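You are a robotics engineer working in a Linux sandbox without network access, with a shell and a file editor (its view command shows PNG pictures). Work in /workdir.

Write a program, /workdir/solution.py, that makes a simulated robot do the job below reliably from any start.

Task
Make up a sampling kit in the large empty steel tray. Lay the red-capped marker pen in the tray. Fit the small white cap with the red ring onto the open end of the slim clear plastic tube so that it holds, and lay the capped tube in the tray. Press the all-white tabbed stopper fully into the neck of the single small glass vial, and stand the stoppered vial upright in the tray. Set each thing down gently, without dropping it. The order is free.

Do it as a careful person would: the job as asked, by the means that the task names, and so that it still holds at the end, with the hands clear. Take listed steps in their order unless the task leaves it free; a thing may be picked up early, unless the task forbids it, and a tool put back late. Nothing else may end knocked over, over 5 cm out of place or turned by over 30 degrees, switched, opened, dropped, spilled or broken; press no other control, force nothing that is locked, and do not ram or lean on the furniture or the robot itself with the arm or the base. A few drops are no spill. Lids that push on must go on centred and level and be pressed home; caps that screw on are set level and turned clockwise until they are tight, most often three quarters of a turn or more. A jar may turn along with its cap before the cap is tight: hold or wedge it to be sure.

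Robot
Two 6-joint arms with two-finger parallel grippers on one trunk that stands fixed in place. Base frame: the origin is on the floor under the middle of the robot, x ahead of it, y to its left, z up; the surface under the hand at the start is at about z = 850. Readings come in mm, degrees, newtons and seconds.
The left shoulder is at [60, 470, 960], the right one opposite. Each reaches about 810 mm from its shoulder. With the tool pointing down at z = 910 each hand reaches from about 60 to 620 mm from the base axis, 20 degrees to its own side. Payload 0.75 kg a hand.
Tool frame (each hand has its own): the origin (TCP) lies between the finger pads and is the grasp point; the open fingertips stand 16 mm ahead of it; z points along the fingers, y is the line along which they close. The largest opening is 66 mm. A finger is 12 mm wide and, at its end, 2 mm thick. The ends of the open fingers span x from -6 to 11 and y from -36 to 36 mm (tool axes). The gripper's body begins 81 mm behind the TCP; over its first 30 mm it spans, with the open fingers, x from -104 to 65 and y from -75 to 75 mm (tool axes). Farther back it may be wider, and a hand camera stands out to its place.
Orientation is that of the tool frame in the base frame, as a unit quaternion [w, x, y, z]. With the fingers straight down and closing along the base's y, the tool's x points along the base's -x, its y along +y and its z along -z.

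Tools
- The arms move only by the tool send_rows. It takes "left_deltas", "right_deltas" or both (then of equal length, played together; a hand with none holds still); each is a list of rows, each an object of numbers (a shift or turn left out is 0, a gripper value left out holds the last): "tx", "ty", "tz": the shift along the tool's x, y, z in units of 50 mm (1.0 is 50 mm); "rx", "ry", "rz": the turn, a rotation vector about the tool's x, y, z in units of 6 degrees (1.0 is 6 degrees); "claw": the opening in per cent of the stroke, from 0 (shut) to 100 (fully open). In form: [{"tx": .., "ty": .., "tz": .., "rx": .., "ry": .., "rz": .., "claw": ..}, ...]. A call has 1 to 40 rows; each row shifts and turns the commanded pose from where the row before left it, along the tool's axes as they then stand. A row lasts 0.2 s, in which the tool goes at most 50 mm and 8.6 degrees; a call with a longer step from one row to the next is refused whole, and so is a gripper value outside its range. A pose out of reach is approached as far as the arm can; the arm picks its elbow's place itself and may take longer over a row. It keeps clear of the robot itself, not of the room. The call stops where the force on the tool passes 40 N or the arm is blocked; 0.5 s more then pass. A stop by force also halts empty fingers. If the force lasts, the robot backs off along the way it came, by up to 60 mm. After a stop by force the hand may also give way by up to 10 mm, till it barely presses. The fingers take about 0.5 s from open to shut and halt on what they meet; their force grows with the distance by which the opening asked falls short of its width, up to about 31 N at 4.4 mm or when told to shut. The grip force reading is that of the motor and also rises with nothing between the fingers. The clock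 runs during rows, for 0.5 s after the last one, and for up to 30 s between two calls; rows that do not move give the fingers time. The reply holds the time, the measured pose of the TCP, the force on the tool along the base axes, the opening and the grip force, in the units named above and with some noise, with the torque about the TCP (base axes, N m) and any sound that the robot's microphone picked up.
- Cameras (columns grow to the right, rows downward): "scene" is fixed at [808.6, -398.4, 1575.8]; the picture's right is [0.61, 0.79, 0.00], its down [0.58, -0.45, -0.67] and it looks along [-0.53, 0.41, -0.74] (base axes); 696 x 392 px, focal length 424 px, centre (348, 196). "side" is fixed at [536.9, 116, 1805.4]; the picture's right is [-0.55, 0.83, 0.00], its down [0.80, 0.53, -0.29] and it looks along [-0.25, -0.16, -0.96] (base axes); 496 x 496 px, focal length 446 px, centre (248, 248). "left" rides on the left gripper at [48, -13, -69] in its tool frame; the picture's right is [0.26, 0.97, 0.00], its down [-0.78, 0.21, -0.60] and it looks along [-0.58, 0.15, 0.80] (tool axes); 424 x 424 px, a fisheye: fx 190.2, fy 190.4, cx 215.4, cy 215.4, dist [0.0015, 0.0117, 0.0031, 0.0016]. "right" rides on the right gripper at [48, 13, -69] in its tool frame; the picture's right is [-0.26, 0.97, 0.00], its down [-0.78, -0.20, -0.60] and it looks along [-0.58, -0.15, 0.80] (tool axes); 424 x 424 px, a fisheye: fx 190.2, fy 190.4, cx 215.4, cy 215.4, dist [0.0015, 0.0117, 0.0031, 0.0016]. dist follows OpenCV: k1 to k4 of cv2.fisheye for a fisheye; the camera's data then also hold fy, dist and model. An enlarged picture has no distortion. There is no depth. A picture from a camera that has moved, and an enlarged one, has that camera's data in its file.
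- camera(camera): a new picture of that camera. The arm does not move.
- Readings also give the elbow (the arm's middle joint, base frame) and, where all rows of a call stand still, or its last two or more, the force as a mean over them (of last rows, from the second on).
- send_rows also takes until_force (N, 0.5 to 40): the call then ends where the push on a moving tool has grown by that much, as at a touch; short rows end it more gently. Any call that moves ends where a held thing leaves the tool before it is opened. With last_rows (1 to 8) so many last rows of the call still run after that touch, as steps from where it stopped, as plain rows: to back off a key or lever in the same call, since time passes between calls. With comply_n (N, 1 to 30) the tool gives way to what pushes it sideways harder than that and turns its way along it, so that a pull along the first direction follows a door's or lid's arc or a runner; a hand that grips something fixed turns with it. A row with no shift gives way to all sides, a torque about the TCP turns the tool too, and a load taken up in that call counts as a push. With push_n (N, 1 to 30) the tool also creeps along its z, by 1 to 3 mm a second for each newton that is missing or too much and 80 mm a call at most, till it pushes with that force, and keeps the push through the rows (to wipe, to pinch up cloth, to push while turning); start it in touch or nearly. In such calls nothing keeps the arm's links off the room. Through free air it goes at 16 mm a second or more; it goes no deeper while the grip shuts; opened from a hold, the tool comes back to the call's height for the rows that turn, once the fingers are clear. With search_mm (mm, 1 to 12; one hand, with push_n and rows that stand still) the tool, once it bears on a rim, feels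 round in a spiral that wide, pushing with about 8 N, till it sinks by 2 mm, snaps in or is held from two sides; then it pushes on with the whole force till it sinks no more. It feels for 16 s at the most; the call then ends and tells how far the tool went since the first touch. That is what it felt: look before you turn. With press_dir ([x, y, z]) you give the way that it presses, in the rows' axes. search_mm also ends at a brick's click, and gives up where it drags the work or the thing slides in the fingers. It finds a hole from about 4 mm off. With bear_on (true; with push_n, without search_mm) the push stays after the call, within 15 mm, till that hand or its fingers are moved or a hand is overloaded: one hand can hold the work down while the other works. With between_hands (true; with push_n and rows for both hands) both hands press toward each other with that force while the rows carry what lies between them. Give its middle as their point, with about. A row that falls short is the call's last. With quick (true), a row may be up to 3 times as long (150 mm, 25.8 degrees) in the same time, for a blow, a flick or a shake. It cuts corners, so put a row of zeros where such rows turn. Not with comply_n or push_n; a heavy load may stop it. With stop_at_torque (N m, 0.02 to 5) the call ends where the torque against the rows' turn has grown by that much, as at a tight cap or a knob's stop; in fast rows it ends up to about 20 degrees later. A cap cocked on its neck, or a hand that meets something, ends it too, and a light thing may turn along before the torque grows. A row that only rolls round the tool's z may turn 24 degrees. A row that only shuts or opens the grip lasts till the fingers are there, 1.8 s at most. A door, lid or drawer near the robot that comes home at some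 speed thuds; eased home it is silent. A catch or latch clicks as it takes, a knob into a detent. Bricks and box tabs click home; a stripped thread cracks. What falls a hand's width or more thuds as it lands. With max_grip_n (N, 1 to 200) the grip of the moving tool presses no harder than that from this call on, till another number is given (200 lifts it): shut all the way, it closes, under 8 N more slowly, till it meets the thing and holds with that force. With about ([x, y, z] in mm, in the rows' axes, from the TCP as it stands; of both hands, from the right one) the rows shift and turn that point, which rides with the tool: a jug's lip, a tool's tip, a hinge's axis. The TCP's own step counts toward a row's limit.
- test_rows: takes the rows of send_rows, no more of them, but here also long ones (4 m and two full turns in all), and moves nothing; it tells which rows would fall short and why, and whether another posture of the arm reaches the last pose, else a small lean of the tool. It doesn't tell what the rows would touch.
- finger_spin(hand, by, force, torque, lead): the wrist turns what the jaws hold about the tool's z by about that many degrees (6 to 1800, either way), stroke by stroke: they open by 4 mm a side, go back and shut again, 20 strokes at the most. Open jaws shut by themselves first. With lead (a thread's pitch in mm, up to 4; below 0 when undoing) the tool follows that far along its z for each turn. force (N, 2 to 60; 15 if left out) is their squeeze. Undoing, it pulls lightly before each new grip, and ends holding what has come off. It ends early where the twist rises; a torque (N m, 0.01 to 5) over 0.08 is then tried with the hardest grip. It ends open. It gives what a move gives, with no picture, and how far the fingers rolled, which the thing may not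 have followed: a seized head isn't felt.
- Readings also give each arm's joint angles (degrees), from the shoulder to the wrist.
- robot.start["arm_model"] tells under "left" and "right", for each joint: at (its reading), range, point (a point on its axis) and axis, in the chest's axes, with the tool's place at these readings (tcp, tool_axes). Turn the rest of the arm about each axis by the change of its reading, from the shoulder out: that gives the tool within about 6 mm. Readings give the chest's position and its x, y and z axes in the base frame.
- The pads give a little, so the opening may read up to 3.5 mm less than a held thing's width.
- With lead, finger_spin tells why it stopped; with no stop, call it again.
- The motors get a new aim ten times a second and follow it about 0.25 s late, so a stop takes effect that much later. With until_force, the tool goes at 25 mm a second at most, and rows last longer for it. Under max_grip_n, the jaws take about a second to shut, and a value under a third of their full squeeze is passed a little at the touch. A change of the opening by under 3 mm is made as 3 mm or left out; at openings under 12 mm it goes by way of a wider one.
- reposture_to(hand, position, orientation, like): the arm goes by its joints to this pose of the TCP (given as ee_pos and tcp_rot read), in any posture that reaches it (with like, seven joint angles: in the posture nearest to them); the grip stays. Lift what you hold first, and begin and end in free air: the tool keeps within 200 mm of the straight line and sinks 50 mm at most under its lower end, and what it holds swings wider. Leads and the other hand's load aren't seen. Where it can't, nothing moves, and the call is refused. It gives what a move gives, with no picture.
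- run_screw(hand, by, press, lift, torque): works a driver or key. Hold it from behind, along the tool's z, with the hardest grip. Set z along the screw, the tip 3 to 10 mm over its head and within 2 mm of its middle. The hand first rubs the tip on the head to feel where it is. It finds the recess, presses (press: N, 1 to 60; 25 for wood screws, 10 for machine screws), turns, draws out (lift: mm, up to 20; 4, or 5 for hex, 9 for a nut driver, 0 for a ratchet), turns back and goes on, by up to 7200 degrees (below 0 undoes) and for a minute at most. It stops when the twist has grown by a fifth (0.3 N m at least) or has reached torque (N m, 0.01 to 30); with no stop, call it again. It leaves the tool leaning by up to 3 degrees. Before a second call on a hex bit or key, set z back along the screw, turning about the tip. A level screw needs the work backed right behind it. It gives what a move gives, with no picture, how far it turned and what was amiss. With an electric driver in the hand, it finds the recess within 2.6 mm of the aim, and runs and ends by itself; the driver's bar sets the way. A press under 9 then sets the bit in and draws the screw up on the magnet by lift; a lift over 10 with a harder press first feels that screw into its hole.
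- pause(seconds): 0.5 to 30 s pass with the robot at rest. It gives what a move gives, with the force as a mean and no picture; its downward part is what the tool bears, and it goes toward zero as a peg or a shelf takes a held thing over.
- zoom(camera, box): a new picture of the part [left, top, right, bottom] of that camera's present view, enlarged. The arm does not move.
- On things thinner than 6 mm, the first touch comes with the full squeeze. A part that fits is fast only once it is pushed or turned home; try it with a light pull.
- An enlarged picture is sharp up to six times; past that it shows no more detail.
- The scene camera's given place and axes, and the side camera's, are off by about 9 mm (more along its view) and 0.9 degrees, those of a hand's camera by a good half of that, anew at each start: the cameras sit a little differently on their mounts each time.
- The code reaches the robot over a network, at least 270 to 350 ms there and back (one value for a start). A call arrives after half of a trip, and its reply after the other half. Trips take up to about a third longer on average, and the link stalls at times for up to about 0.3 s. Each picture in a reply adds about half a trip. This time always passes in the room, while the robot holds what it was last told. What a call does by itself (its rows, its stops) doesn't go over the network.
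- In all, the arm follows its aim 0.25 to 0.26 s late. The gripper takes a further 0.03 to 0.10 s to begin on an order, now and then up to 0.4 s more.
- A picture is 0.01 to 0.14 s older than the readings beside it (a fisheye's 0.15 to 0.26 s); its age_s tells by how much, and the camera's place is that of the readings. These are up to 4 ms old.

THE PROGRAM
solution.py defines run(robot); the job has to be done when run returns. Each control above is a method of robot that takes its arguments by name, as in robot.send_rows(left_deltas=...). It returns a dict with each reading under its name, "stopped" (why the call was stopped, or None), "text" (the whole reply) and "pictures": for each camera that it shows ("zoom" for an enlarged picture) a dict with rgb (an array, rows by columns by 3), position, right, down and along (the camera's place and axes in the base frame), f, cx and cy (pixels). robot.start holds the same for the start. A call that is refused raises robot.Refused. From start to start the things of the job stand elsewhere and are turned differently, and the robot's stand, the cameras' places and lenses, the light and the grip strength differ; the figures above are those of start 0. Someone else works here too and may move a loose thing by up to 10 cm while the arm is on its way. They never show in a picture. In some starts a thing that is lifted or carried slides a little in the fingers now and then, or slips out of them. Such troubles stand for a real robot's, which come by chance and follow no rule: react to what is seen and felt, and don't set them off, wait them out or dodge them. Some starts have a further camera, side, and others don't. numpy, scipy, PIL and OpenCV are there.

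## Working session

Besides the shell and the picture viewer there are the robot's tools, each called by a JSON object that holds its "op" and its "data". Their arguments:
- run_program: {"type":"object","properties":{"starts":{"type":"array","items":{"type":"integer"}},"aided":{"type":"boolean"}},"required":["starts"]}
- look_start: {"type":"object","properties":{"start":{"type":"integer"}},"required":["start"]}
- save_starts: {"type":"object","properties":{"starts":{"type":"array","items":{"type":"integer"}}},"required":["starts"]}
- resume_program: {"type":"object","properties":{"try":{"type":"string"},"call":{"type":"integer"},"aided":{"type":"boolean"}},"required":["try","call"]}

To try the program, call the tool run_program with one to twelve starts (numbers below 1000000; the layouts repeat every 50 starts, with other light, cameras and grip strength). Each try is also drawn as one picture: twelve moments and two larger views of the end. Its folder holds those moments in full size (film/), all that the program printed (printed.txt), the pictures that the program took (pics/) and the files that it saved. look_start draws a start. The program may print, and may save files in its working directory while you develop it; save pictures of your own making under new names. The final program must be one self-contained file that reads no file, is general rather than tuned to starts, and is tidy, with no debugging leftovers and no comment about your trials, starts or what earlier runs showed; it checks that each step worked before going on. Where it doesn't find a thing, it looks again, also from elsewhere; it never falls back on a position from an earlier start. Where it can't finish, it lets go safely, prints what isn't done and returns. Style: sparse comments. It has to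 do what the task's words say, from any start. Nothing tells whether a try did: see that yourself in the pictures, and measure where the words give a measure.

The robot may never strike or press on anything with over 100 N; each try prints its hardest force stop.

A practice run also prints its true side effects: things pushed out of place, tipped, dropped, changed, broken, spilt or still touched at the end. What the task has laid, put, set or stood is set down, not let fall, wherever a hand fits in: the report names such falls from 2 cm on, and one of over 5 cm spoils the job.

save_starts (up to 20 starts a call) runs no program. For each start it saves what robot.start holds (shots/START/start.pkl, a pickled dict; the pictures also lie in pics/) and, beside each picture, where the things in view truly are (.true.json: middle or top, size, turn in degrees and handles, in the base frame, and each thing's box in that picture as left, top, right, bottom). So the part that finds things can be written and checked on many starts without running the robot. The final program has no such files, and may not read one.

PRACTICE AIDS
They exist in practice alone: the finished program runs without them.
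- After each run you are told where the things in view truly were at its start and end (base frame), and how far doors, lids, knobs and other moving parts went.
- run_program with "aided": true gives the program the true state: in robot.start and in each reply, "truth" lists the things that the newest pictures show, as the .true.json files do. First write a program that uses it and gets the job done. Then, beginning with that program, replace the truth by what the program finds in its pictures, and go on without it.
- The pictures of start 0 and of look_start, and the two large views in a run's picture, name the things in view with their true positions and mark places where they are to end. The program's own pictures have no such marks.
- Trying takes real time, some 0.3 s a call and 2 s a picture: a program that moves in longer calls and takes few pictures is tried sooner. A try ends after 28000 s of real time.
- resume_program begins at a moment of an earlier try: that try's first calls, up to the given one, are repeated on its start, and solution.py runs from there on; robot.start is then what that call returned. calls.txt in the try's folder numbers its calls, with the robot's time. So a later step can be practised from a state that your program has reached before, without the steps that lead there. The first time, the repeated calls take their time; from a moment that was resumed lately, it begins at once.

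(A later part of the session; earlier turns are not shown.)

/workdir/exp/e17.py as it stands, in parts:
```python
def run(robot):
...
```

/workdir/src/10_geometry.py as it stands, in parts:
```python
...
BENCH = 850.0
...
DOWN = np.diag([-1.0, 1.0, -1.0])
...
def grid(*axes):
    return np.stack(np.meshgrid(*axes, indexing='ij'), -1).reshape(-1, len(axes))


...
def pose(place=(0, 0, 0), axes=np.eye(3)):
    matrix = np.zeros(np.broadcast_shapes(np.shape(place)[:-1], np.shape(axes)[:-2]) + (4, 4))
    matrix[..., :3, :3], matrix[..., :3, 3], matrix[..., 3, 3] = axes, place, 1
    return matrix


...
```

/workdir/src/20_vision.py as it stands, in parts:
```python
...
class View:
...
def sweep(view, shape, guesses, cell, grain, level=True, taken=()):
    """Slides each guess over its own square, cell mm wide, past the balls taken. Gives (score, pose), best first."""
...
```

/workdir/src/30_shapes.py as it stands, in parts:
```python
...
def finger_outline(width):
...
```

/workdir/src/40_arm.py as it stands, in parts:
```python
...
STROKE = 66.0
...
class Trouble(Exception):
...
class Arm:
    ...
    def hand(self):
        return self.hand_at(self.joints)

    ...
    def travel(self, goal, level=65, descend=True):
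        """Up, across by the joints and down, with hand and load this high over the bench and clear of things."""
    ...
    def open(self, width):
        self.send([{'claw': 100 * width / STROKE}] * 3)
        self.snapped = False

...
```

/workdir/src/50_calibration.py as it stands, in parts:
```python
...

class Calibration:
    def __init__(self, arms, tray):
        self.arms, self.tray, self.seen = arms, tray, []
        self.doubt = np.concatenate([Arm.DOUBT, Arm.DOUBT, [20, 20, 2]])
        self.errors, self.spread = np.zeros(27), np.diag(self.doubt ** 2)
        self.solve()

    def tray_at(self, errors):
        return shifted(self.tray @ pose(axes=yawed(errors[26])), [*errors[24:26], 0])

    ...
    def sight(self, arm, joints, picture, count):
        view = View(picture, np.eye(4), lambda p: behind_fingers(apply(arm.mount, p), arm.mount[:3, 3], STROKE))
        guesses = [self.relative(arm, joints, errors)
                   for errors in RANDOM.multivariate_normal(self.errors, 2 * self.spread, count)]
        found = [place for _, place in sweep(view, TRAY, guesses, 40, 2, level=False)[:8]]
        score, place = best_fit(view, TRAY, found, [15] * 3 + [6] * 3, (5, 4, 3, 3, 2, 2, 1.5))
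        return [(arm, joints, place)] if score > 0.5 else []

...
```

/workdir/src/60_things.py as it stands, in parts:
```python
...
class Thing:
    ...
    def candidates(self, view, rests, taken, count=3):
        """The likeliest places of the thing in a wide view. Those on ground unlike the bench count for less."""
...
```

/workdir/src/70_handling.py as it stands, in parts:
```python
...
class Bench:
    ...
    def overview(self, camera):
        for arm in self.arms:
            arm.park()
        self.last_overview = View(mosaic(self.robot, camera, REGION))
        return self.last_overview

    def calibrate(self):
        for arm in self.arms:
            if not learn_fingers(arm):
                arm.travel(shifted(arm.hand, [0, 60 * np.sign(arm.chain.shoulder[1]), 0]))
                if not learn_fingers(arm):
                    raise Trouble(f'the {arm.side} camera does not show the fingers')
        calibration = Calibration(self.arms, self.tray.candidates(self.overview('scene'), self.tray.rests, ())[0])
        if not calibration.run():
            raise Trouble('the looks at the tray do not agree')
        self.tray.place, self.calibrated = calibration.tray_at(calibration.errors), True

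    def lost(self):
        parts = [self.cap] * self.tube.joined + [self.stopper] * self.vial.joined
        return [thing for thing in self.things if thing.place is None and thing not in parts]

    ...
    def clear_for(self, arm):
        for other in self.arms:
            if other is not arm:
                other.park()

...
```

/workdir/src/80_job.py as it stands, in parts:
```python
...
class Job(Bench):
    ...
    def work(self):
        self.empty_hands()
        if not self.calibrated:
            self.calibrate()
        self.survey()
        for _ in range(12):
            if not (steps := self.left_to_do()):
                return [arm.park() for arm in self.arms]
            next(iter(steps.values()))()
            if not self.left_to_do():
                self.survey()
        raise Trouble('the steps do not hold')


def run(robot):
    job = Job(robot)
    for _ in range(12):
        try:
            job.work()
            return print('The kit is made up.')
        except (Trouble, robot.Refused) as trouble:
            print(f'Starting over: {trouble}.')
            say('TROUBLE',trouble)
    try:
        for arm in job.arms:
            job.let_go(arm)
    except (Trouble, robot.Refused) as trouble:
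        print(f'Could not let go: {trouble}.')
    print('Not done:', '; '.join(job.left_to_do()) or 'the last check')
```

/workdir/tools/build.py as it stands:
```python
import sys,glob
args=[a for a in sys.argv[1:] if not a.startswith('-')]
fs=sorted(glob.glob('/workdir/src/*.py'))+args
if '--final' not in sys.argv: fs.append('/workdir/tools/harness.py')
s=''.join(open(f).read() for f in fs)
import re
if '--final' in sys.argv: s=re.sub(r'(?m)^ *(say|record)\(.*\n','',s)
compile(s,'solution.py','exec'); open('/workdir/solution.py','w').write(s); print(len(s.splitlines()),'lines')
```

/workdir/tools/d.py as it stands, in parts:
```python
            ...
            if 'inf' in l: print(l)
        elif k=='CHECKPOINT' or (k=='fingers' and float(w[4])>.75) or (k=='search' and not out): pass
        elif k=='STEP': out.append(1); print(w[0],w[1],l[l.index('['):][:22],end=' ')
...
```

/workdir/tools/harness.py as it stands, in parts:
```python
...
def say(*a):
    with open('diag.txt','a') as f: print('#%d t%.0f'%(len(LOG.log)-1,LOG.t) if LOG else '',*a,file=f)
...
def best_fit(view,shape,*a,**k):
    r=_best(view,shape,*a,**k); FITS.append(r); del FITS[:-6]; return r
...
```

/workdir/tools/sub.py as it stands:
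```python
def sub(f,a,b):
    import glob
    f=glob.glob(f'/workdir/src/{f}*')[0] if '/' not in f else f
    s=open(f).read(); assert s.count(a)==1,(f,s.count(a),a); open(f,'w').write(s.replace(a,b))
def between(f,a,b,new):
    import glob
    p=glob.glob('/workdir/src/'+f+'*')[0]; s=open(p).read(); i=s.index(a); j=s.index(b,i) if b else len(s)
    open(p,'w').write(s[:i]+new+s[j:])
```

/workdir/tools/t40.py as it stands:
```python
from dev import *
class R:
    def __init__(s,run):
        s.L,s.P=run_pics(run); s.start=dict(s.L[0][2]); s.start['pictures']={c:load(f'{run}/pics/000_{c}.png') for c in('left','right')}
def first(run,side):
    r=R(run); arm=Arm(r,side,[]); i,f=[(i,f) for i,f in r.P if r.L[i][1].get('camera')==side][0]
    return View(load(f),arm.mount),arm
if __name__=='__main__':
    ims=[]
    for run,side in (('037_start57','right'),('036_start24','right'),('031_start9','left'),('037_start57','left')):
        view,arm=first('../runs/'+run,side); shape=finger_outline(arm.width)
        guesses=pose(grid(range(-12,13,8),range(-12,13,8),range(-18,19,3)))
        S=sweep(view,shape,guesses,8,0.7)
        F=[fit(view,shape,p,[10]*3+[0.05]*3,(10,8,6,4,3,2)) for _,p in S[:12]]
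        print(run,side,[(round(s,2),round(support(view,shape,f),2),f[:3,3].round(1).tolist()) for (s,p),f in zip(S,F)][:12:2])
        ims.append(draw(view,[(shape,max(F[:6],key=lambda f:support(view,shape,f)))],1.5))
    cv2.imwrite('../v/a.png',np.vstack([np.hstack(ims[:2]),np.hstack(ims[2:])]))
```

```bash
cd /workdir; cat tools/t41.py; cat tools/harness.py; cat tools/sub.py
```

```text
from t40 import *
from multiprocessing import Pool
def go(view,arm,rot,floor):
    d=view.data
    if floor: view=View({**d,'rgb':np.maximum(d['rgb'],floor*np.median(d['rgb'],axis=(0,1)))},view.place)
    shape=finger_outline(arm.width)
    guesses=pose(grid(range(-12,13,8),range(-12,13,8),range(-18,19,3)))
    F=[fit(view,shape,p,[10]*3+[rot]*3,(10,8,6,4,3,2)) for _,p in sweep(view,shape,guesses,8,0.7)[:10]]
    F=sorted(((support(view,shape,f),f) for f in F),key=lambda x:-x[0])
    other=[s for s,f in F if np.linalg.norm(f[:3,3]-F[0][1][:3,3])>2]
    return F[0][0],F[0][1],other[0] if other else 0
def one(a):
    try: view,arm=first(*a)
    except Exception as e: return None
    rgb=view.data['rgb'].mean(2)
    return a,go(view,arm,0.05,0),go(view,arm,1,0),go(view,arm,1,0.4),np.percentile(rgb,[5,15,50])
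runs={int(r.split('start')[-1]):r for r in sorted(glob.glob('../runs/03[013567]_start*')) if os.path.exists(r+'/log.pkl')}
with Pool(2) as P: R=[x for x in P.map(one,[(r,s) for r in runs.values() for s in('left','right')],1) if x]
for k in(1,2,3): print(k,'support',np.percentile([r[k][0] for r in R],[0,5,25,50]),'runner-up',np.percentile([r[k][2] for r in R],[50,90,100]))
D=np.array([r[3][1][:3,3]-r[1][1][:3,3] for r in R]); print('new-old',np.median(D,0),np.percentile(abs(D),90,axis=0))
D=np.array([r[3][1][:3,3]-r[2][1][:3,3] for r in R]); print('floor-nofloor',np.median(D,0),np.percentile(abs(D),90,axis=0))
print('rot',np.array([turn_of(r[3][1][:3,:3]) for r in R]).std(0),np.array([turn_of(r[3][1][:3,:3]) for r in R]).mean(0),np.percentile([r[4] for r in R],[0,50,100],axis=0))
for r in R:
    if np.linalg.norm(r[3][1][:3,3]-r[1][1][:3,3])>1 or min(r[2][0],r[3][0])<.85: print(r[0],[(round(x[0],2),x[1][:3,3].round(1).tolist()) for x in r[1:4]])


# ---- dev harness ----
import pickle,time,traceback
FULL={'mouth':'plastic reservoir tube','marker':'marker pen','tube':'plastic reservoir tube','cap':'red-ringed cap','stopper':'white tabbed stopper','vial':'empty glass vial','tray':'steel instrument tray'}
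class Log:
    def __init__(s,robot):
        s.r=robot; s.start=robot.start; s.Refused=robot.Refused; s.log=[]; s.tag=None; s.truth={}; s.t=0; s.extra=[]
        s.add('start',{},robot.start)
    def add(s,n,k,r):
        d={a:b for a,b in r.items() if a!='pictures'}
        d['pics']={c:{a:b for a,b in p.items() if a!='rgb'} for c,p in r.get('pictures',{}).items()}
        s.t=r.get('t',s.t)
        for t in r.get('truth') or []:
            if 'centre' in t: s.truth[t['name']]=t
        s.log.append((n,k,d,s.tag))
        if r.get('stopped'): say('STOP',r['stopped'])
        for a in r:
            if a=='heard': say('SOUND',r[a])
    def __getattr__(s,n):
        if n.startswith('__'): raise AttributeError(n)
        def f(**k):
            r=getattr(s.r,n)(**k); s.add(n,k,r); return r
        return f
    def __reduce__(s): return (_getlog,())
    def save(s): pickle.dump(s.log,open('log.pkl','wb')); pickle.dump(s.extra,open('extra.pkl','wb'))
LOG=None
def _getlog(): return LOG
def say(*a):
    with open('diag.txt','a') as f: print('#%d t%.0f'%(len(LOG.log)-1,LOG.t) if LOG else '',*a,file=f)
def record(kind,**k): LOG.extra.append(dict(kind=kind,call=len(LOG.log)-1,**k))
def err(thing,place):
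    t=LOG.truth.get(FULL[thing.name])
    if not t or place is None: return ''
    m={'mouth':-52,'marker':0,'tube':-52,'cap':14,'stopper':10,'vial':22.4,'tray':11}[thing.name]
    return '%s tilt %.1f/%d'%((apply(place,[0,0,m])-t['centre']).round(1),angle(place[:3,2],UP),t['tilt'])
def wrap(cls,name):
    def deco(f):
        old=getattr(cls,name); setattr(cls,name,lambda *a,**k:f(old,*a,**k))
    return deco
_best=best_fit; FITS=[]
def best_fit(view,shape,*a,**k):
    r=_best(view,shape,*a,**k); FITS.append(r); del FITS[:-6]; return r
_view=Arm.view; CUR=[None]
def _v(s,*a,**k): CUR[0]=s; return _view(s,*a,**k)
Arm.view=_v
def note_look(tag,thing,prior,sc,p,a):
    arm=CUR[0]
    say('look',arm.side[0],thing.name,tag,'%.2f'%sc,'moved',(apply(p,thing.shape.middle)-apply(prior,thing.shape.middle)).round(1),'err',err(thing,p))
    record('look',name=thing.name,side=arm.side,hand=arm.hand,mount=arm.mount,width=arm.width,prior=prior,place=p,score=sc,args=a,truth=LOG.truth.get(FULL[thing.name]),shape=[n for n,v in globals().items() if v is thing.shape][0],held=arm.held if arm.load else None)
@wrap(Thing,'locate')
def _(old,s,view,doubt,*a):
    r=old(s,view,doubt,*a)
    if a[:1]!=(36,): note_look('(%d)'%(a and a[0] or doubt),s,s.place,*r,(doubt,*a[:1]))
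    return r
@wrap(Thing,'recognise')
def _(old,s,view,needed):
    prior=s.place; j=s.joined; r=old(s,view,needed); F=FITS[-len(s.shapes):]
    note_look('(rec'+''.join(':%.2f'%f[0] for f in F).replace('0.','.')+')',s,prior,*F[s.joined],('rec',))
    if j!=s.joined: say('JOINED',s.name,s.joined)
    return r
@wrap(Bench,'search')
def _(old,s,thing): say('search',thing.name); return old(s,thing)
@wrap(Bench,'see_held')
def _(old,s,arm,*a,**k):
    prior=arm.held; thing=arm.load; r=old(s,arm,*a,**k); near,far=FITS[-2:]; sc,p=far if arm.held is far[1] else near
    say('held',arm.side[0],thing.name,'w%.1f'%arm.width,'far%.2f'%far[0],'%.2f'%sc,'moved',(apply(p,thing.shape.middle)-apply(prior,thing.shape.middle)).round(1),turn_of(p[:3,:3]@prior[:3,:3].T).round(1),'err',err(thing,arm.hand@p),'FAR'*(p is far[1]),'kept'*(arm.held is prior))
    record('held',name=thing.name,side=arm.side,hand=arm.hand,mount=arm.mount,width=arm.width,prior=prior,place=p,score=sc,truth=LOG.truth.get(FULL[thing.name]),shape=[n for n,v in globals().items() if v is thing.shape][0]); return r
_fingers=learn_fingers
def learn_fingers(arm):
    r=_fingers(arm); say('fingers',arm.side,'%.2f'%FITS[-1][0],FITS[-1][1][:3,3]); return r
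@wrap(Calibration,'run')
def _(old,s):
    r=old(s); say('cal',r,len(s.seen),np.linalg.norm(s.misses(s.errors),axis=1).round(1),s.errors[24:]); return r
@wrap(Arm,'reach')
def _(old,s,goal,*a,**k):
    n=len(LOG.log); old(s,goal,*a,**k); record('reach',side=s.side,n=len(LOG.log)-n,off=s.hand[:3,3]-goal[:3,3],q=s.joints,k=k)
@wrap(Bench,'plan')
def _(old,s,thing,*a,**k):
    r=old(s,thing,*a,**k); d=lambda h: h is not None and '%s tilt %.0f'%(h[:3,3].round(),angle(h[:3,2],-UP))
    say('plan',thing.name,'%.1f'%r[0],r[1].side,r[2] is not None and d(thing.place@r[2]),'->',d(r[3]),r[4]); return r
@wrap(Arm,'sink')
def _(old,s,point,goal,force):
    n=len(LOG.extra); r=old(s,point,goal,force); E=[e for e in LOG.extra[n:] if e['kind']=='sink']
    say('sink',s.side[0],force,'left %.1f'%r,'n',len(E),'miss',E[-1]['miss'][:2],'max %.1f'%max(np.linalg.norm(e['miss'][:2]) for e in E[len(E)//2:]),'push %.1f'%E[-1]['push'],E[-1]['force'].round(1)); return r
@wrap(Job,'meeting')
def _(old,s,holder,fitter):
    r=old(s,holder,fitter); say('meeting',holder.side,r[0][:3,3],'tilt %.0f'%angle(r[1][:3,2],-UP),'cam up' if r[1][2,0]>0 else 'cam down',holder.joints_for(r[1]).round(),fitter.joints_for(r[2]).round()); return r
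@wrap(Job,'left_to_do')
def _(old,s):
    r=old(s); k=6-len(r)
    if getattr(s,'_k',None)!=k: s._k=k; say('STEP',list(r)[:1]); checkpoint(freeze(s),str(k))
    return r
def checkpoint(state,name):
    pickle.dump(state,open(f'state_{name}.pkl','wb')); say('CHECKPOINT',name)
def freeze(b):
    return dict(things={t.name:t.place for t in b.things},joined={t.name:t.joined for t in b.things},down={t.name:t.set_down for t in b.things},pressed={t.name:t.pressed for t in b.things},start={k:v for k,v in b.robot.start.items()},truth=LOG.truth,
        arms=[dict(errors=a.errors,mount=a.mount,held=a.held,load=a.load and a.load.name,joints=a.joints,width=a.width,beside=a.beside) for a in b.arms])
def thaw(cls,robot,file):
    d=pickle.load(open(file,'rb')); robot.start=d['start']; b=cls(robot); b.calibrated=True; LOG.truth={**d['truth'],**LOG.truth}
    for t in b.things: t.place=d['things'].get(t.name); t.joined=d.get('joined',{}).get(t.name,False); t.set_down=d.get('down',{}).get(t.name,False); t.pressed=d.get('pressed',{}).get(t.name,False)
    for a,s in zip(b.arms,d['arms']): a.__dict__.update(s); a.load=s['load'] and getattr(b,s['load'])
    return b
np.set_printoptions(precision=2,suppress=True,linewidth=200)
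_run=run
def run(robot):
    global LOG
    robot=LOG=Log(robot)
    try: _run(robot)
    except Exception: say(traceback.format_exc()); raise
    finally: robot.save(); say('end; cpu %.0f'%time.process_time())
def sub(f,a,b):
    import glob
    f=glob.glob(f'/workdir/src/{f}*')[0] if '/' not in f else f
    s=open(f).read(); assert s.count(a)==1,(f,s.count(a),a); open(f,'w').write(s.replace(a,b))
def between(f,a,b,new):
    import glob
    p=glob.glob('/workdir/src/'+f+'*')[0]; s=open(p).read(); i=s.index(a); j=s.index(b,i) if b else len(s)
    open(p,'w').write(s[:i]+new+s[j:])
```

```bash
cd /workdir; cp -r src /tmp/src_bak7; cat > /tmp/ed.py <<'EOF'
import sys; sys.path.insert(0,'tools')
from sub import sub, between
between('50','def learn_fingers','class Calibration','''def find_fingers(arm):
    """The support of the fingertips' outline, and how far they show from where they are expected."""
    view, shape = View(arm.view(arm.hand[:3, 3], 52).data, arm.mount), finger_outline(arm.width)
    guesses = pose(grid(range(-12, 13, 8), range(-12, 13, 8), range(-18, 19, 3)))
    found = [place for _, place in sweep(view, shape, guesses, 8, 0.7)[:10]]
    score, place = best_fit(view, shape, found, [10] * 3 + [1] * 3, (10, 8, 6, 4, 3, 2))
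    return score, place[:3, 3]


''')
sub('50','if score > 0.5 else []','if score > 0.4 else []')
between('70','    def calibrate(self):','    def lost(self):','''    def learn_mount(self, arm):
        """Tries other backgrounds till the fingertips show clearly."""
        arm.open(STROKE)
        found = [find_fingers(arm)]
        for x, y in (350, 200), (400, 90), (330, 130):
            if found[-1][0] < 0.9:
                self.clear_for(arm)
                arm.travel(pose([x, y * np.sign(arm.chain.shoulder[1]), BENCH + 170], DOWN), 100)
                found.append(find_fingers(arm))
        score, shift = max(found, key=lambda item: item[0])
        if score < 0.7:
            raise Trouble(f'the {arm.side} camera does not show the fingers')
        arm.mount = pose(-shift) @ arm.mount

    def calibrate(self):
        for arm in self.arms:
            self.learn_mount(arm)
        calibration = Calibration(self.arms, self.tray.candidates(self.overview('scene'), self.tray.rests, ())[0])
        if not calibration.run():
            raise Trouble('the looks at the tray do not agree')
        self.tray.place, self.calibrated = calibration.tray_at(calibration.errors), True

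''')
sub('80','''    for _ in range(12):
        try:
            job.work()''','''    for attempt in range(1, 13):
        try:
            job.work()''')
sub('80','''            say('TROUBLE',trouble)
''','''            say('TROUBLE',trouble)
            job.calibrated &= attempt % 5 > 0
''')
sub('/workdir/tools/harness.py','''_fingers=learn_fingers
def learn_fingers(arm):''','''_fingers=find_fingers
def find_fingers(arm):''')
EOF
python3 /tmp/ed.py; sed -i "s/float(w\[4\])>.75/float(w[4])>.9/" tools/d.py; python3 tools/build.py; cat exp/e17.py; grep -n CHECKPOINT runs/037_start74/diag.txt
```

```text
1578 lines


def run(robot):
    b=thaw(Job,robot,'/workdir/runs/033_start16/state_4.pkl'); b.vial.joined=False
    arm=b.right; arm.send([{}]*2); vial,stopper=b.vial,b.stopper
    view = arm.view(vial.middle, vial.shape.radius + 8)
    if not (vial.recognise(view, SEEN) and vial.joined):
        stopper.place = find_askew(view, vial.place); say('ASKEW',stopper.place)
    for _ in range(3):
        try: b.work(); return
        except Trouble as t: say('TROUBLE',t)
33:#130 t451 CHECKPOINT 0
52:#217 t648 CHECKPOINT 1
79:#318 t872 CHECKPOINT 2
94:#386 t1023 CHECKPOINT 3
108:#428 t1106 CHECKPOINT 4
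113:#452 t1153 CHECKPOINT 5
124:#491 t1231 CHECKPOINT 6
```

{"op": "run_program", "data": {"starts": [57,79,51,52,54,55,56,58], "aided": true}}

```text
start 57: the program ran to its end; ended at 1161 s after 461 calls; force stops 0; side effects: none; picture: runs/038_start57/film.png
truly, at the start (base frame, mm): marker pen middle [233.0, 206.0, 859.0], turned -119.0 degrees; steel instrument tray top [464.0, -89.0, 851.0], turned 88.0 degrees; plastic reservoir tube middle [298.0, 72.0, 859.0], turned -91.0 degrees; white tabbed stopper middle [275.0, -314.0, 860.0], turned 69.0 degrees; vial neck top [412.0, -277.0, 882.0], turned 9.0 degrees; empty glass vial middle [412.0, -277.0, 872.0], turned 9.0 degrees; red-ringed cap middle [250.0, -50.0, 864.0], turned -90.0 degrees; steel instrument tray middle [464.0, -89.0, 861.0], turned 88.0 degrees; lab balance tare button middle [691.0, 170.0, 911.0], slid to -0.0 (shut 0.0, open 2.0)
truly, at the end (base frame, mm): marker pen middle [444.0, -89.0, 860.0], turned -94.0 degrees; steel instrument tray top [464.0, -89.0, 851.0], turned 88.0 degrees; plastic reservoir tube middle [486.0, -95.0, 861.0], turned -5.0 degrees; white tabbed stopper middle [481.0, -19.0, 894.0], turned 77.0 degrees; vial neck top [481.0, -19.0, 884.0], turned 9.0 degrees; empty glass vial middle [481.0, -19.0, 874.0], turned 9.0 degrees; red-ringed cap middle [481.0, -154.0, 862.0], turned -5.0 degrees; steel instrument tray middle [464.0, -89.0, 861.0], turned 88.0 degrees
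truly, parts that move: lab balance tare button slides from 0 (shut) to 2 (open) mm: -0 at the start, -0 to -0 on the way, -0 at the end; lab balance side door slides from 0 (shut) to 108 (open) mm: 0 at the start, 0 to 0 on the way, 0 at the end; front carton flap turns from 0 (shut) to 180 (open) degrees: 104 at the start, 104 to 104 on the way, 104 at the end; back carton flap turns from 0 (shut) to 180 (open) degrees: 104 at the start, 104 to 104 on the way, 104 at the end
The kit is made up.

start 79: the program ran to its end; ended at 1012 s after 397 calls; force stops 0; side effects: none; picture: runs/038_start79/film.png
truly, at the start (base frame, mm): marker pen middle [422.0, 326.0, 859.0], turned 92.0 degrees; steel instrument tray top [452.0, 78.0, 851.0], turned 104.0 degrees; plastic reservoir tube middle [298.0, 122.0, 859.0], turned -91.0 degrees; white tabbed stopper middle [278.0, -197.0, 860.0], turned 121.0 degrees; vial neck top [449.0, -126.0, 882.0], turned -6.0 degrees; empty glass vial middle [449.0, -126.0, 872.0], turned -6.0 degrees; red-ringed cap middle [250.0, 0.0, 864.0], turned -90.0 degrees; steel instrument tray middle [452.0, 78.0, 861.0], turned 104.0 degrees; lab balance tare button middle [691.0, 220.0, 911.0], slid to -0.0 (shut 0.0, open 2.0)
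truly, at the end (base frame, mm): marker pen middle [425.0, 87.0, 860.0], turned -74.0 degrees; steel instrument tray top [452.0, 78.0, 851.0], turned 104.0 degrees; plastic reservoir tube middle [470.0, 81.0, 861.0], turned -168.0 degrees; white tabbed stopper middle [467.0, 2.0, 894.0], turned 174.0 degrees; vial neck top [467.0, 2.0, 884.0], turned 65.0 degrees; empty glass vial middle [467.0, 2.0, 874.0], turned 65.0 degrees; red-ringed cap middle [458.0, 139.0, 862.0], turned 12.0 degrees; steel instrument tray middle [452.0, 78.0, 861.0], turned 104.0 degrees
truly, parts that move: lab balance tare button slides from 0 (shut) to 2 (open) mm: -0 at the start, -0 to -0 on the way, -0 at the end; lab balance side door slides from 0 (shut) to 108 (open) mm: 0 at the start, 0 to 0 on the way, 0 at the end
The kit is made up.

start 51: the program ran to its end; ended at 1130 s after 472 calls; force stops 0; side effects: none; picture: runs/038_start51/film.png
truly, at the start (base frame, mm): marker pen middle [455.0, 56.0, 859.0], turned 164.0 degrees; steel instrument tray top [512.0, -124.0, 851.0], turned 54.0 degrees; plastic reservoir tube middle [298.0, 72.0, 859.0], turned -91.0 degrees; white tabbed stopper middle [267.0, -150.0, 860.0], turned 154.0 degrees; vial neck top [361.0, -216.0, 882.0], turned 41.0 degrees; empty glass vial middle [361.0, -216.0, 872.0], turned 41.0 degrees; red-ringed cap middle [250.0, -50.0, 864.0], turned -90.0 degrees; steel instrument tray middle [512.0, -124.0, 861.0], turned 54.0 degrees
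truly, at the end (base frame, mm): marker pen middle [489.0, -124.0, 860.0], turned 52.0 degrees; steel instrument tray top [512.0, -124.0, 851.0], turned 54.0 degrees; plastic reservoir tube middle [529.0, -140.0, 861.0], turned -36.0 degrees; white tabbed stopper middle [560.0, -67.0, 894.0], turned 171.0 degrees; vial neck top [560.0, -67.0, 884.0], turned 61.0 degrees; empty glass vial middle [560.0, -67.0, 874.0], turned 61.0 degrees; red-ringed cap middle [494.0, -188.0, 862.0], turned 143.0 degrees; steel instrument tray middle [512.0, -124.0, 861.0], turned 54.0 degrees
truly, parts that move: lab balance tare button slides from 0 (shut) to 2 (open) mm: -0 at the start, -0 to -0 on the way, -0 at the end; lab balance side door slides from 0 (shut) to 108 (open) mm: 0 at the start, 0 to 0 on the way, 0 at the end; second drawer slides from 0 (shut) to 455 (open) mm: 0 at the start, 0 to 0 on the way, 0 at the end; front carton flap turns from 0 (shut) to 180 (open) degrees: 104 at the start, 104 to 104 on the way, 104 at the end; back carton flap turns from 0 (shut) to 180 (open) degrees: 104 at the start, 104 to 104 on the way, 104 at the end; third drawer slides from 0 (shut) to 455 (open) mm: 0 at the start, 0 to 0 on the way, 0 at the end
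The kit is made up.

start 52: the program ran to its end; ended at 1219 s after 494 calls; force stops 0; side effects: none; picture: runs/038_start52/film.png
truly, at the start (base frame, mm): marker pen middle [369.0, 187.0, 859.0], turned 74.0 degrees; steel instrument tray top [543.0, -82.0, 851.0], turned -178.0 degrees; plastic reservoir tube middle [298.0, 22.0, 859.0], turned -91.0 degrees; white tabbed stopper middle [209.0, -147.0, 860.0], turned -162.0 degrees; vial neck top [485.0, -190.0, 882.0], turned 76.0 degrees; empty glass vial middle [485.0, -190.0, 872.0], turned 76.0 degrees; red-ringed cap middle [250.0, -100.0, 864.0], turned -90.0 degrees; steel instrument tray middle [543.0, -82.0, 861.0], turned -178.0 degrees; lab balance tare button middle [691.0, 120.0, 911.0], slid to -0.0 (shut 0.0, open 2.0)
truly, at the end (base frame, mm): marker pen middle [532.0, -107.0, 860.0], turned 0.0 degrees; steel instrument tray top [543.0, -82.0, 851.0], turned -178.0 degrees; plastic reservoir tube middle [534.0, -59.0, 861.0], turned -82.0 degrees; white tabbed stopper middle [606.0, -71.0, 894.0], turned -160.0 degrees; vial neck top [606.0, -71.0, 884.0], turned 113.0 degrees; empty glass vial middle [606.0, -71.0, 874.0], turned 113.0 degrees
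truly, parts that move: lab balance tare button slides from 0 (shut) to 2 (open) mm: -0 at the start, -0 to -0 on the way, -0 at the end; lab balance side door slides from 0 (shut) to 108 (open) mm: 0 at the start, 0 to 0 on the way, 0 at the end; second drawer slides from 0 (shut) to 455 (open) mm: 0 at the start, 0 to 0 on the way, 0 at the end
The kit is made up.

start 54: the program ran to its end; ended at 1085 s after 425 calls; force stops 0; side effects: none; picture: runs/038_start54/film.png
truly, at the start (base frame, mm): marker pen middle [242.0, 224.0, 859.0], turned -53.0 degrees; steel instrument tray top [500.0, 42.0, 851.0], turned -28.0 degrees; plastic reservoir tube middle [298.0, 72.0, 859.0], turned -91.0 degrees; white tabbed stopper middle [289.0, -27.0, 860.0], turned -12.0 degrees; vial neck top [265.0, -256.0, 882.0], turned -12.0 degrees; empty glass vial middle [265.0, -256.0, 872.0], turned -12.0 degrees; red-ringed cap middle [250.0, -50.0, 864.0], turned -90.0 degrees; steel instrument tray middle [500.0, 42.0, 861.0], turned -28.0 degrees
truly, at the end (base frame, mm): marker pen middle [472.0, 26.0, 860.0], turned -32.0 degrees; steel instrument tray top [500.0, 42.0, 851.0], turned -28.0 degrees; plastic reservoir tube middle [513.0, 65.0, 861.0], turned -116.0 degrees; white tabbed stopper middle [558.0, 9.0, 894.0], turned 27.0 degrees; vial neck top [558.0, 9.0, 884.0], turned 44.0 degrees; empty glass vial middle [558.0, 9.0, 874.0], turned 44.0 degrees; red-ringed cap middle [460.0, 91.0, 862.0], turned 66.0 degrees
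truly, parts that move: lab balance tare button slides from 0 (shut) to 2 (open) mm: -0 at the start, -0 to -0 on the way, -0 at the end; lab balance side door slides from 0 (shut) to 108 (open) mm: 0 at the start, 0 to 0 on the way, 0 at the end; top drawer slides from 0 (shut) to 455 (open) mm: 0 at the start, 0 to 0 on the way, 0 at the end; second drawer slides from 0 (shut) to 455 (open) mm: 0 at the start, 0 to 0 on the way, 0 at the end
The kit is made up.

start 55: the program ran to its end; ended at 1222 s after 484 calls; force stops 0; side effects: none; picture: runs/038_start55/film.png
truly, at the start (base frame, mm): marker pen middle [390.0, 180.0, 859.0], turned 9.0 degrees; steel instrument tray top [476.0, -74.0, 851.0], turned -66.0 degrees; plastic reservoir tube middle [298.0, 22.0, 859.0], turned -91.0 degrees; white tabbed stopper middle [295.0, -181.0, 860.0], turned -43.0 degrees; vial neck top [442.0, -228.0, 882.0], turned 152.0 degrees; empty glass vial middle [442.0, -228.0, 872.0], turned 152.0 degrees; red-ringed cap middle [250.0, -100.0, 864.0], turned -90.0 degrees; steel instrument tray middle [476.0, -74.0, 861.0], turned -66.0 degrees; lab balance tare button middle [691.0, 120.0, 911.0], slid to -0.0 (shut 0.0, open 2.0)
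truly, at the end (base frame, mm): marker pen middle [504.0, -71.0, 861.0], turned 109.0 degrees; steel instrument tray top [476.0, -74.0, 851.0], turned -66.0 degrees; plastic reservoir tube middle [462.0, -97.0, 861.0], turned -161.0 degrees; white tabbed stopper middle [453.0, -4.0, 894.0], turned 14.0 degrees; vial neck top [453.0, -4.0, 884.0], turned -126.0 degrees; empty glass vial middle [453.0, -4.0, 874.0], turned -126.0 degrees; steel instrument tray middle [476.0, -74.0, 861.0], turned -66.0 degrees
truly, parts that move: lab balance tare button slides from 0 (shut) to 2 (open) mm: -0 at the start, -0 to -0 on the way, -0 at the end; lab balance side door slides from 0 (shut) to 108 (open) mm: 0 at the start, 0 to 0 on the way, 0 at the end; second drawer slides from 0 (shut) to 455 (open) mm: 0 at the start, 0 to 0 on the way, 0 at the end; front carton flap turns from 0 (shut) to 180 (open) degrees: 104 at the start, 104 to 104 on the way, 104 at the end; back carton flap turns from 0 (shut) to 180 (open) degrees: 104 at the start, 104 to 104 on the way, 104 at the end; third drawer slides from 0 (shut) to 455 (open) mm: 0 at the start, 0 to 0 on the way, 0 at the end
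The kit is made up.

start 56: the program ran to its end; ended at 1036 s after 418 calls; force stops 0; side effects: none; picture: runs/038_start56/film.png
truly, at the start (base frame, mm): marker pen middle [501.0, 287.0, 859.0], turned 52.0 degrees; steel instrument tray top [503.0, 63.0, 851.0], turned 113.0 degrees; plastic reservoir tube middle [298.0, 172.0, 859.0], turned -91.0 degrees; white tabbed stopper middle [316.0, 65.0, 860.0], turned 62.0 degrees; vial neck top [374.0, -156.0, 882.0], turned 135.0 degrees; empty glass vial middle [374.0, -156.0, 872.0], turned 135.0 degrees; red-ringed cap middle [250.0, 50.0, 864.0], turned -90.0 degrees; steel instrument tray middle [503.0, 63.0, 861.0], turned 113.0 degrees
truly, at the end (base frame, mm): marker pen middle [518.0, 85.0, 860.0], turned 115.0 degrees; steel instrument tray top [503.0, 63.0, 851.0], turned 113.0 degrees; plastic reservoir tube middle [480.0, 48.0, 861.0], turned -161.0 degrees; white tabbed stopper middle [528.0, -3.0, 894.0], turned 26.0 degrees; vial neck top [528.0, -4.0, 884.0], turned 165.0 degrees; empty glass vial middle [528.0, -4.0, 874.0], turned 165.0 degrees; red-ringed cap middle [461.0, 104.0, 862.0], turned 24.0 degrees
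truly, parts that move: lab balance tare button slides from 0 (shut) to 2 (open) mm: -0 at the start, -0 to -0 on the way, -0 at the end; lab balance side door slides from 0 (shut) to 108 (open) mm: 0 at the start, 0 to 0 on the way, 0 at the end; front carton flap turns from 0 (shut) to 180 (open) degrees: 104 at the start, 104 to 104 on the way, 104 at the end; back carton flap turns from 0 (shut) to 180 (open) degrees: 104 at the start, 104 to 104 on the way, 104 at the end
The kit is made up.

start 58: the program ran to its end; ended at 1238 s after 503 calls; force stops 0; side effects: none; picture: runs/038_start58/film.png
truly, at the start (base frame, mm): marker pen middle [359.0, 245.0, 859.0], turned -99.0 degrees; steel instrument tray top [495.0, 33.0, 851.0], turned -27.0 degrees; plastic reservoir tube middle [298.0, 122.0, 859.0], turned -91.0 degrees; white tabbed stopper middle [247.0, -226.0, 860.0], turned 56.0 degrees; vial neck top [358.0, -181.0, 882.0], turned -108.0 degrees; empty glass vial middle [358.0, -181.0, 872.0], turned -108.0 degrees; red-ringed cap middle [250.0, 0.0, 864.0], turned -90.0 degrees; steel instrument tray middle [495.0, 33.0, 861.0], turned -27.0 degrees
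truly, at the end (base frame, mm): marker pen middle [490.0, 55.0, 860.0], turned -32.0 degrees; steel instrument tray top [495.0, 33.0, 851.0], turned -27.0 degrees; plastic reservoir tube middle [478.0, 21.0, 861.0], turned -118.0 degrees; white tabbed stopper middle [539.0, -28.0, 894.0], turned 132.0 degrees; vial neck top [540.0, -28.0, 884.0], turned -76.0 degrees; empty glass vial middle [540.0, -28.0, 874.0], turned -76.0 degrees; red-ringed cap middle [426.0, 48.0, 862.0], turned 62.0 degrees
truly, parts that move: lab balance tare button slides from 0 (shut) to 2 (open) mm: -0 at the start, -0 to -0 on the way, -0 at the end; lab balance side door slides from 0 (shut) to 108 (open) mm: 0 at the start, 0 to 0 on the way, 0 at the end; front carton flap turns from 0 (shut) to 180 (open) degrees: 104 at the start, 104 to 104 on the way, 104 at the end; back carton flap turns from 0 (shut) to 180 (open) degrees: 104 at the start, 104 to 104 on the way, 104 at the end
The kit is made up.
```

```bash
cd /workdir; python3 tools/d.py 038_
```

```text
== 038_start51
#56 t209 cal True 14 max 1.7
#93 t326 ['lay the marker in th #177 t506 ['cap the tube'] #200 t560 meeting left [303.35 -70.03 954. ] tilt 74 cam down [ -85. 55. 64. 82. 72. -116.] [57. 33. 63. 4. 82. 15.]
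#252 sink r 6 left 0.2 n 19
#263 t692 SOUND snap
#266 sink r 22 left 4.8 n 14
#270 t707 ['lay the tube in the  #337 t854 ['put the stopper in t #374 sink r 6 left -0.1 n 18
#377 t926 JOINED vial True
#377 t926 ['press the stopper ho #407 sink r 12 left 4.5 n 23
#408 t984 ['stand the vial in th #453 t1074 [] #472 t1130 end; cpu 174
== 038_start52
#50 t199 cal True 14 max 2.0
#84 t324 ['lay the marker in th #172 t522 ['cap the tube'] #197 t581 meeting left [ 304.2 -106.42 954. ] tilt 74 cam down [-50. 56. 62. -84. 63. 113.] [56. 27. 72. -1. 81. 40.]
#249 sink r 6 left 0.1 n 17
#259 t708 SOUND snap
#262 sink r 22 left 5.0 n 13
#266 t725 ['lay the tube in the  #333 t873 ['put the stopper in t #388 sink r 6 left 0.3 n 34
#391 t986 JOINED vial True
#391 t986 ['press the stopper ho #428 sink r 12 left 5.7 n 29
#429 t1068 ['stand the vial in th #474 t1164 [] #494 t1219 end; cpu 175
== 038_start54
#49 t187 cal True 14 max 4.1
#81 t323 ['lay the marker in th #128 t428 ['cap the tube'] #153 t492 meeting left [315.49 -95.61 954. ] tilt 74 cam down [-48. 57. 60. -84. 67. 110.] [54. 30. 69. 2. 83. 41.]
#209 sink r 6 left 0.3 n 18
#219 t629 SOUND snap
#222 sink r 22 left 5.2 n 13
#226 t646 ['lay the tube in the  #255 t707 ['put the stopper in t #293 sink r 6 left 0.1 n 17
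#296 t798 JOINED vial True
#296 t798 ['press the stopper ho #318 sink r 12 left 6.3 n 15
#319 t842 ['stand the vial in th #404 t1017 [] #425 t1085 end; cpu 174
== 038_start55
#50 t190 cal True 14 max 1.5
#84 t307 ['lay the marker in th #181 t529 ['cap the tube'] #205 t592 meeting left [299.77 -61.05 954. ] tilt 75 cam down [ -86. 56. 62. 81. 73. -114.] [58. 35. 60. 3. 83. 17.]
#259 sink r 6 left 0.3 n 21
#270 t735 SOUND snap
#273 sink r 22 left 5.4 n 14
#277 t751 ['lay the tube in the  #350 t917 ['put the stopper in t #386 sink r 6 left 0.2 n 17
#389 t995 JOINED vial True
#389 t995 ['press the stopper ho #419 sink r 12 left 4.8 n 21
#420 t1056 ['stand the vial in th #462 t1148 [] #484 t1221 end; cpu 174
== 038_start56
#4 t4 fingers left 0.90 [ 1.46 0.69 -6.22]
#56 t186 cal True 14 max 1.6
#93 t323 ['lay the marker in th #139 t428 ['cap the tube'] #166 t494 meeting left [316.57 -74.29 954. ] tilt 75 cam down [-47. 55. 65. -82. 70. 116.] [59. 27. 74. -5. 68. 26.]
#217 sink r 6 left -0.0 n 21
#230 t622 SOUND snap
#233 sink r 22 left 2.8 n 16
#236 t636 ['lay the tube in the  #266 t706 ['put the stopper in t #311 sink r 6 left -0.2 n 24
#314 t807 JOINED vial True
#314 t807 ['press the stopper ho #351 sink r 12 left 5.9 n 28
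#352 t882 ['stand the vial in th #397 t976 [] #418 t1036 end; cpu 165
== 038_start57
#50 t193 cal True 14 max 1.8
#84 t324 ['lay the marker in th #166 t515 ['cap the tube'] #189 t572 meeting left [294.94 -62.76 954. ] tilt 74 cam down [-47. 56. 61. -79. 75. 113.] [ 60. 34. 62. -2. 86. -40.]
#246 sink r 6 left 0.3 n 22
#256 t709 SOUND snap
#259 sink r 22 left 5.7 n 13
#263 t726 ['lay the tube in the  #330 t874 ['put the stopper in t #366 sink r 6 left -0.6 n 18
#369 t952 JOINED vial True
#369 t952 ['press the stopper ho #397 sink r 12 left 6.3 n 20
#398 t1008 ['stand the vial in th #441 t1099 [] #461 t1161 end; cpu 184
== 038_start58
#56 t196 cal True 14 max 3.7
#82 t283 look r vial (48) 0.14 moved [17.2 -4.8 0.4] err [88.7 58.1 0.8] tilt 0.1/0
#83 t283 look r vial (rec:.10:.13) 0.10 moved [-0.1 0.2 0.2] err [88.7 58.2 1. ] tilt 0.1/0
#86 t293 look r vial (48) 0.55 moved [-25.3 -78.1 2.9] err [ 36.5 -11.4 -7.1] tilt 90.0/0
#87 t293 look r vial (rec:.38:.32) 0.38 moved [-0.2 -0.3 -2.4] err [ 36.3 -11.6 -9.5] tilt 90.1/0
#94 t319 look r stopper (48) 0.20 moved [ 4.8 -3.1 -0. ] err [83.6 55.1 -0. ] tilt 0.0/0
#95 t319 look r stopper (rec:.16) 0.16 moved [-0. 0.4 -0.3] err [83.6 55.5 -0.3] tilt 0.0/0
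#99 t332 look r stopper (48) 0.26 moved [-7.5 21.2 -0.3] err [70.8 79.1 -1.2] tilt 73.0/0
#100 t332 look r stopper (rec:.21) 0.21 moved [ 0.1 0.3 -0.3] err [70.9 79.4 -1.5] tilt 73.0/0
#104 t345 look r stopper (48) 0.43 moved [-12.2 32.2 -0.5] err [ -60.7 -122.5 -0.5] tilt 0.0/0
#105 t345 look r stopper (rec:.31) 0.31 moved [ 0.1 -0.5 2.1] err [ -60.6 -123. 1.6] tilt 0.0/0
#119 t377 look r stopper (48) 0.53 moved [-12.9 16. 0.6] err [ 5.4 231.2 0.6] tilt 0.1/0
#120 t377 look r stopper (rec:.49) 0.49 moved [ 0.8 0.4 -1.9] err [ 6.2 231.5 -1.3] tilt 0.1/0
#125 t391 look l stopper (48) 0.39 moved [ 2.5 -3.5 -0.4] err [ 5.3 349.5 -0.4] tilt 0.0/0
#126 t391 look l stopper (rec:.31) 0.31 moved [1.6 1.3 1.8] err [ 6.9 350.8 1.4] tilt 0.0/0
#131 t402 look l stopper (48) 0.41 moved [ 82. -36.9 -0.2] err [466.1 390.2 -1.1] tilt 73.0/0
#132 t402 look l stopper (rec:.32) 0.32 moved [-1.6 0.2 0.1] err [464.5 390.4 -0.9] tilt 73.0/0
#151 t455 look r tube (48) 0.30 moved [ 3.6 9.8 -0.3] err [ 296.6 -300.9 0.3] tilt 89.0/89
#152 t455 look r tube (rec:.29:.19) 0.29 moved [ 0.1 0.3 -0.2] err [ 296.9 -300.6 0.1] tilt 89.4/89
#156 t468 look r tube (48) 0.53 moved [-12.6 -4.8 -3.3] err [-105.6 -452.4 -2.7] tilt 89.1/89
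#157 t468 look r tube (rec:.52:.38) 0.52 moved [ 0.3 -2.3 -1.8] err [-105.3 -454.7 -4.5] tilt 89.0/89
#160 t479 look r tube (48) 0.27 moved [ 6.1 3.1 -0. ] err [ 273.8 -337.8 0.6] tilt 89.0/89
#161 t479 look r tube (rec:.25:.23) 0.25 moved [-0.5 -0.1 0.1] err [ 273.3 -337.9 0.7] tilt 89.0/89
#176 t518 ['lay the marker in th #225 t628 ['cap the tube'] #248 t688 meeting left [309.97 -90.91 954. ] tilt 74 cam down [ -84. 55. 62. 83. 66. -117.] [55. 31. 67. 3. 83. 24.]
#304 sink r 6 left -1.4 n 20
#314 t825 SOUND snap
#317 sink r 22 left 3.6 n 13
#321 t840 ['lay the tube in the  #361 t929 ['put the stopper in t #401 sink r 6 left 0.2 n 19
#404 t1019 JOINED vial True
#404 t1019 ['press the stopper ho #426 sink r 12 left 6.4 n 15
#427 t1063 ['stand the vial in th #480 t1167 [] #503 t1238 end; cpu 229
== 038_start79
#53 t207 cal True 14 max 7.1
#87 t330 ['lay the marker in th #130 t430 ['cap the tube'] #154 t494 meeting left [321.4 -85.48 954. ] tilt 74 cam down [ -82. 56. 62. 84. 70. -113.] [56. 33. 64. 3. 81. 21.]
#187 t570 look r mouth (4) 0.38 moved [-0. -0.3 -0. ] err [ 2.3 -6.2 -1.1] tilt 1.7/1
#205 sink r 6 left -0.3 n 18
#217 t629 SOUND snap
#220 sink r 22 left 2.7 n 15
#224 t644 ['lay the tube in the  #254 t708 ['put the stopper in t #291 sink r 6 left 0.1 n 18
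#294 t792 JOINED vial True
#294 t792 ['press the stopper ho #332 sink r 12 left 4.8 n 28
#333 t869 ['stand the vial in th #378 t962 [] #397 t1012 end; cpu 157
```

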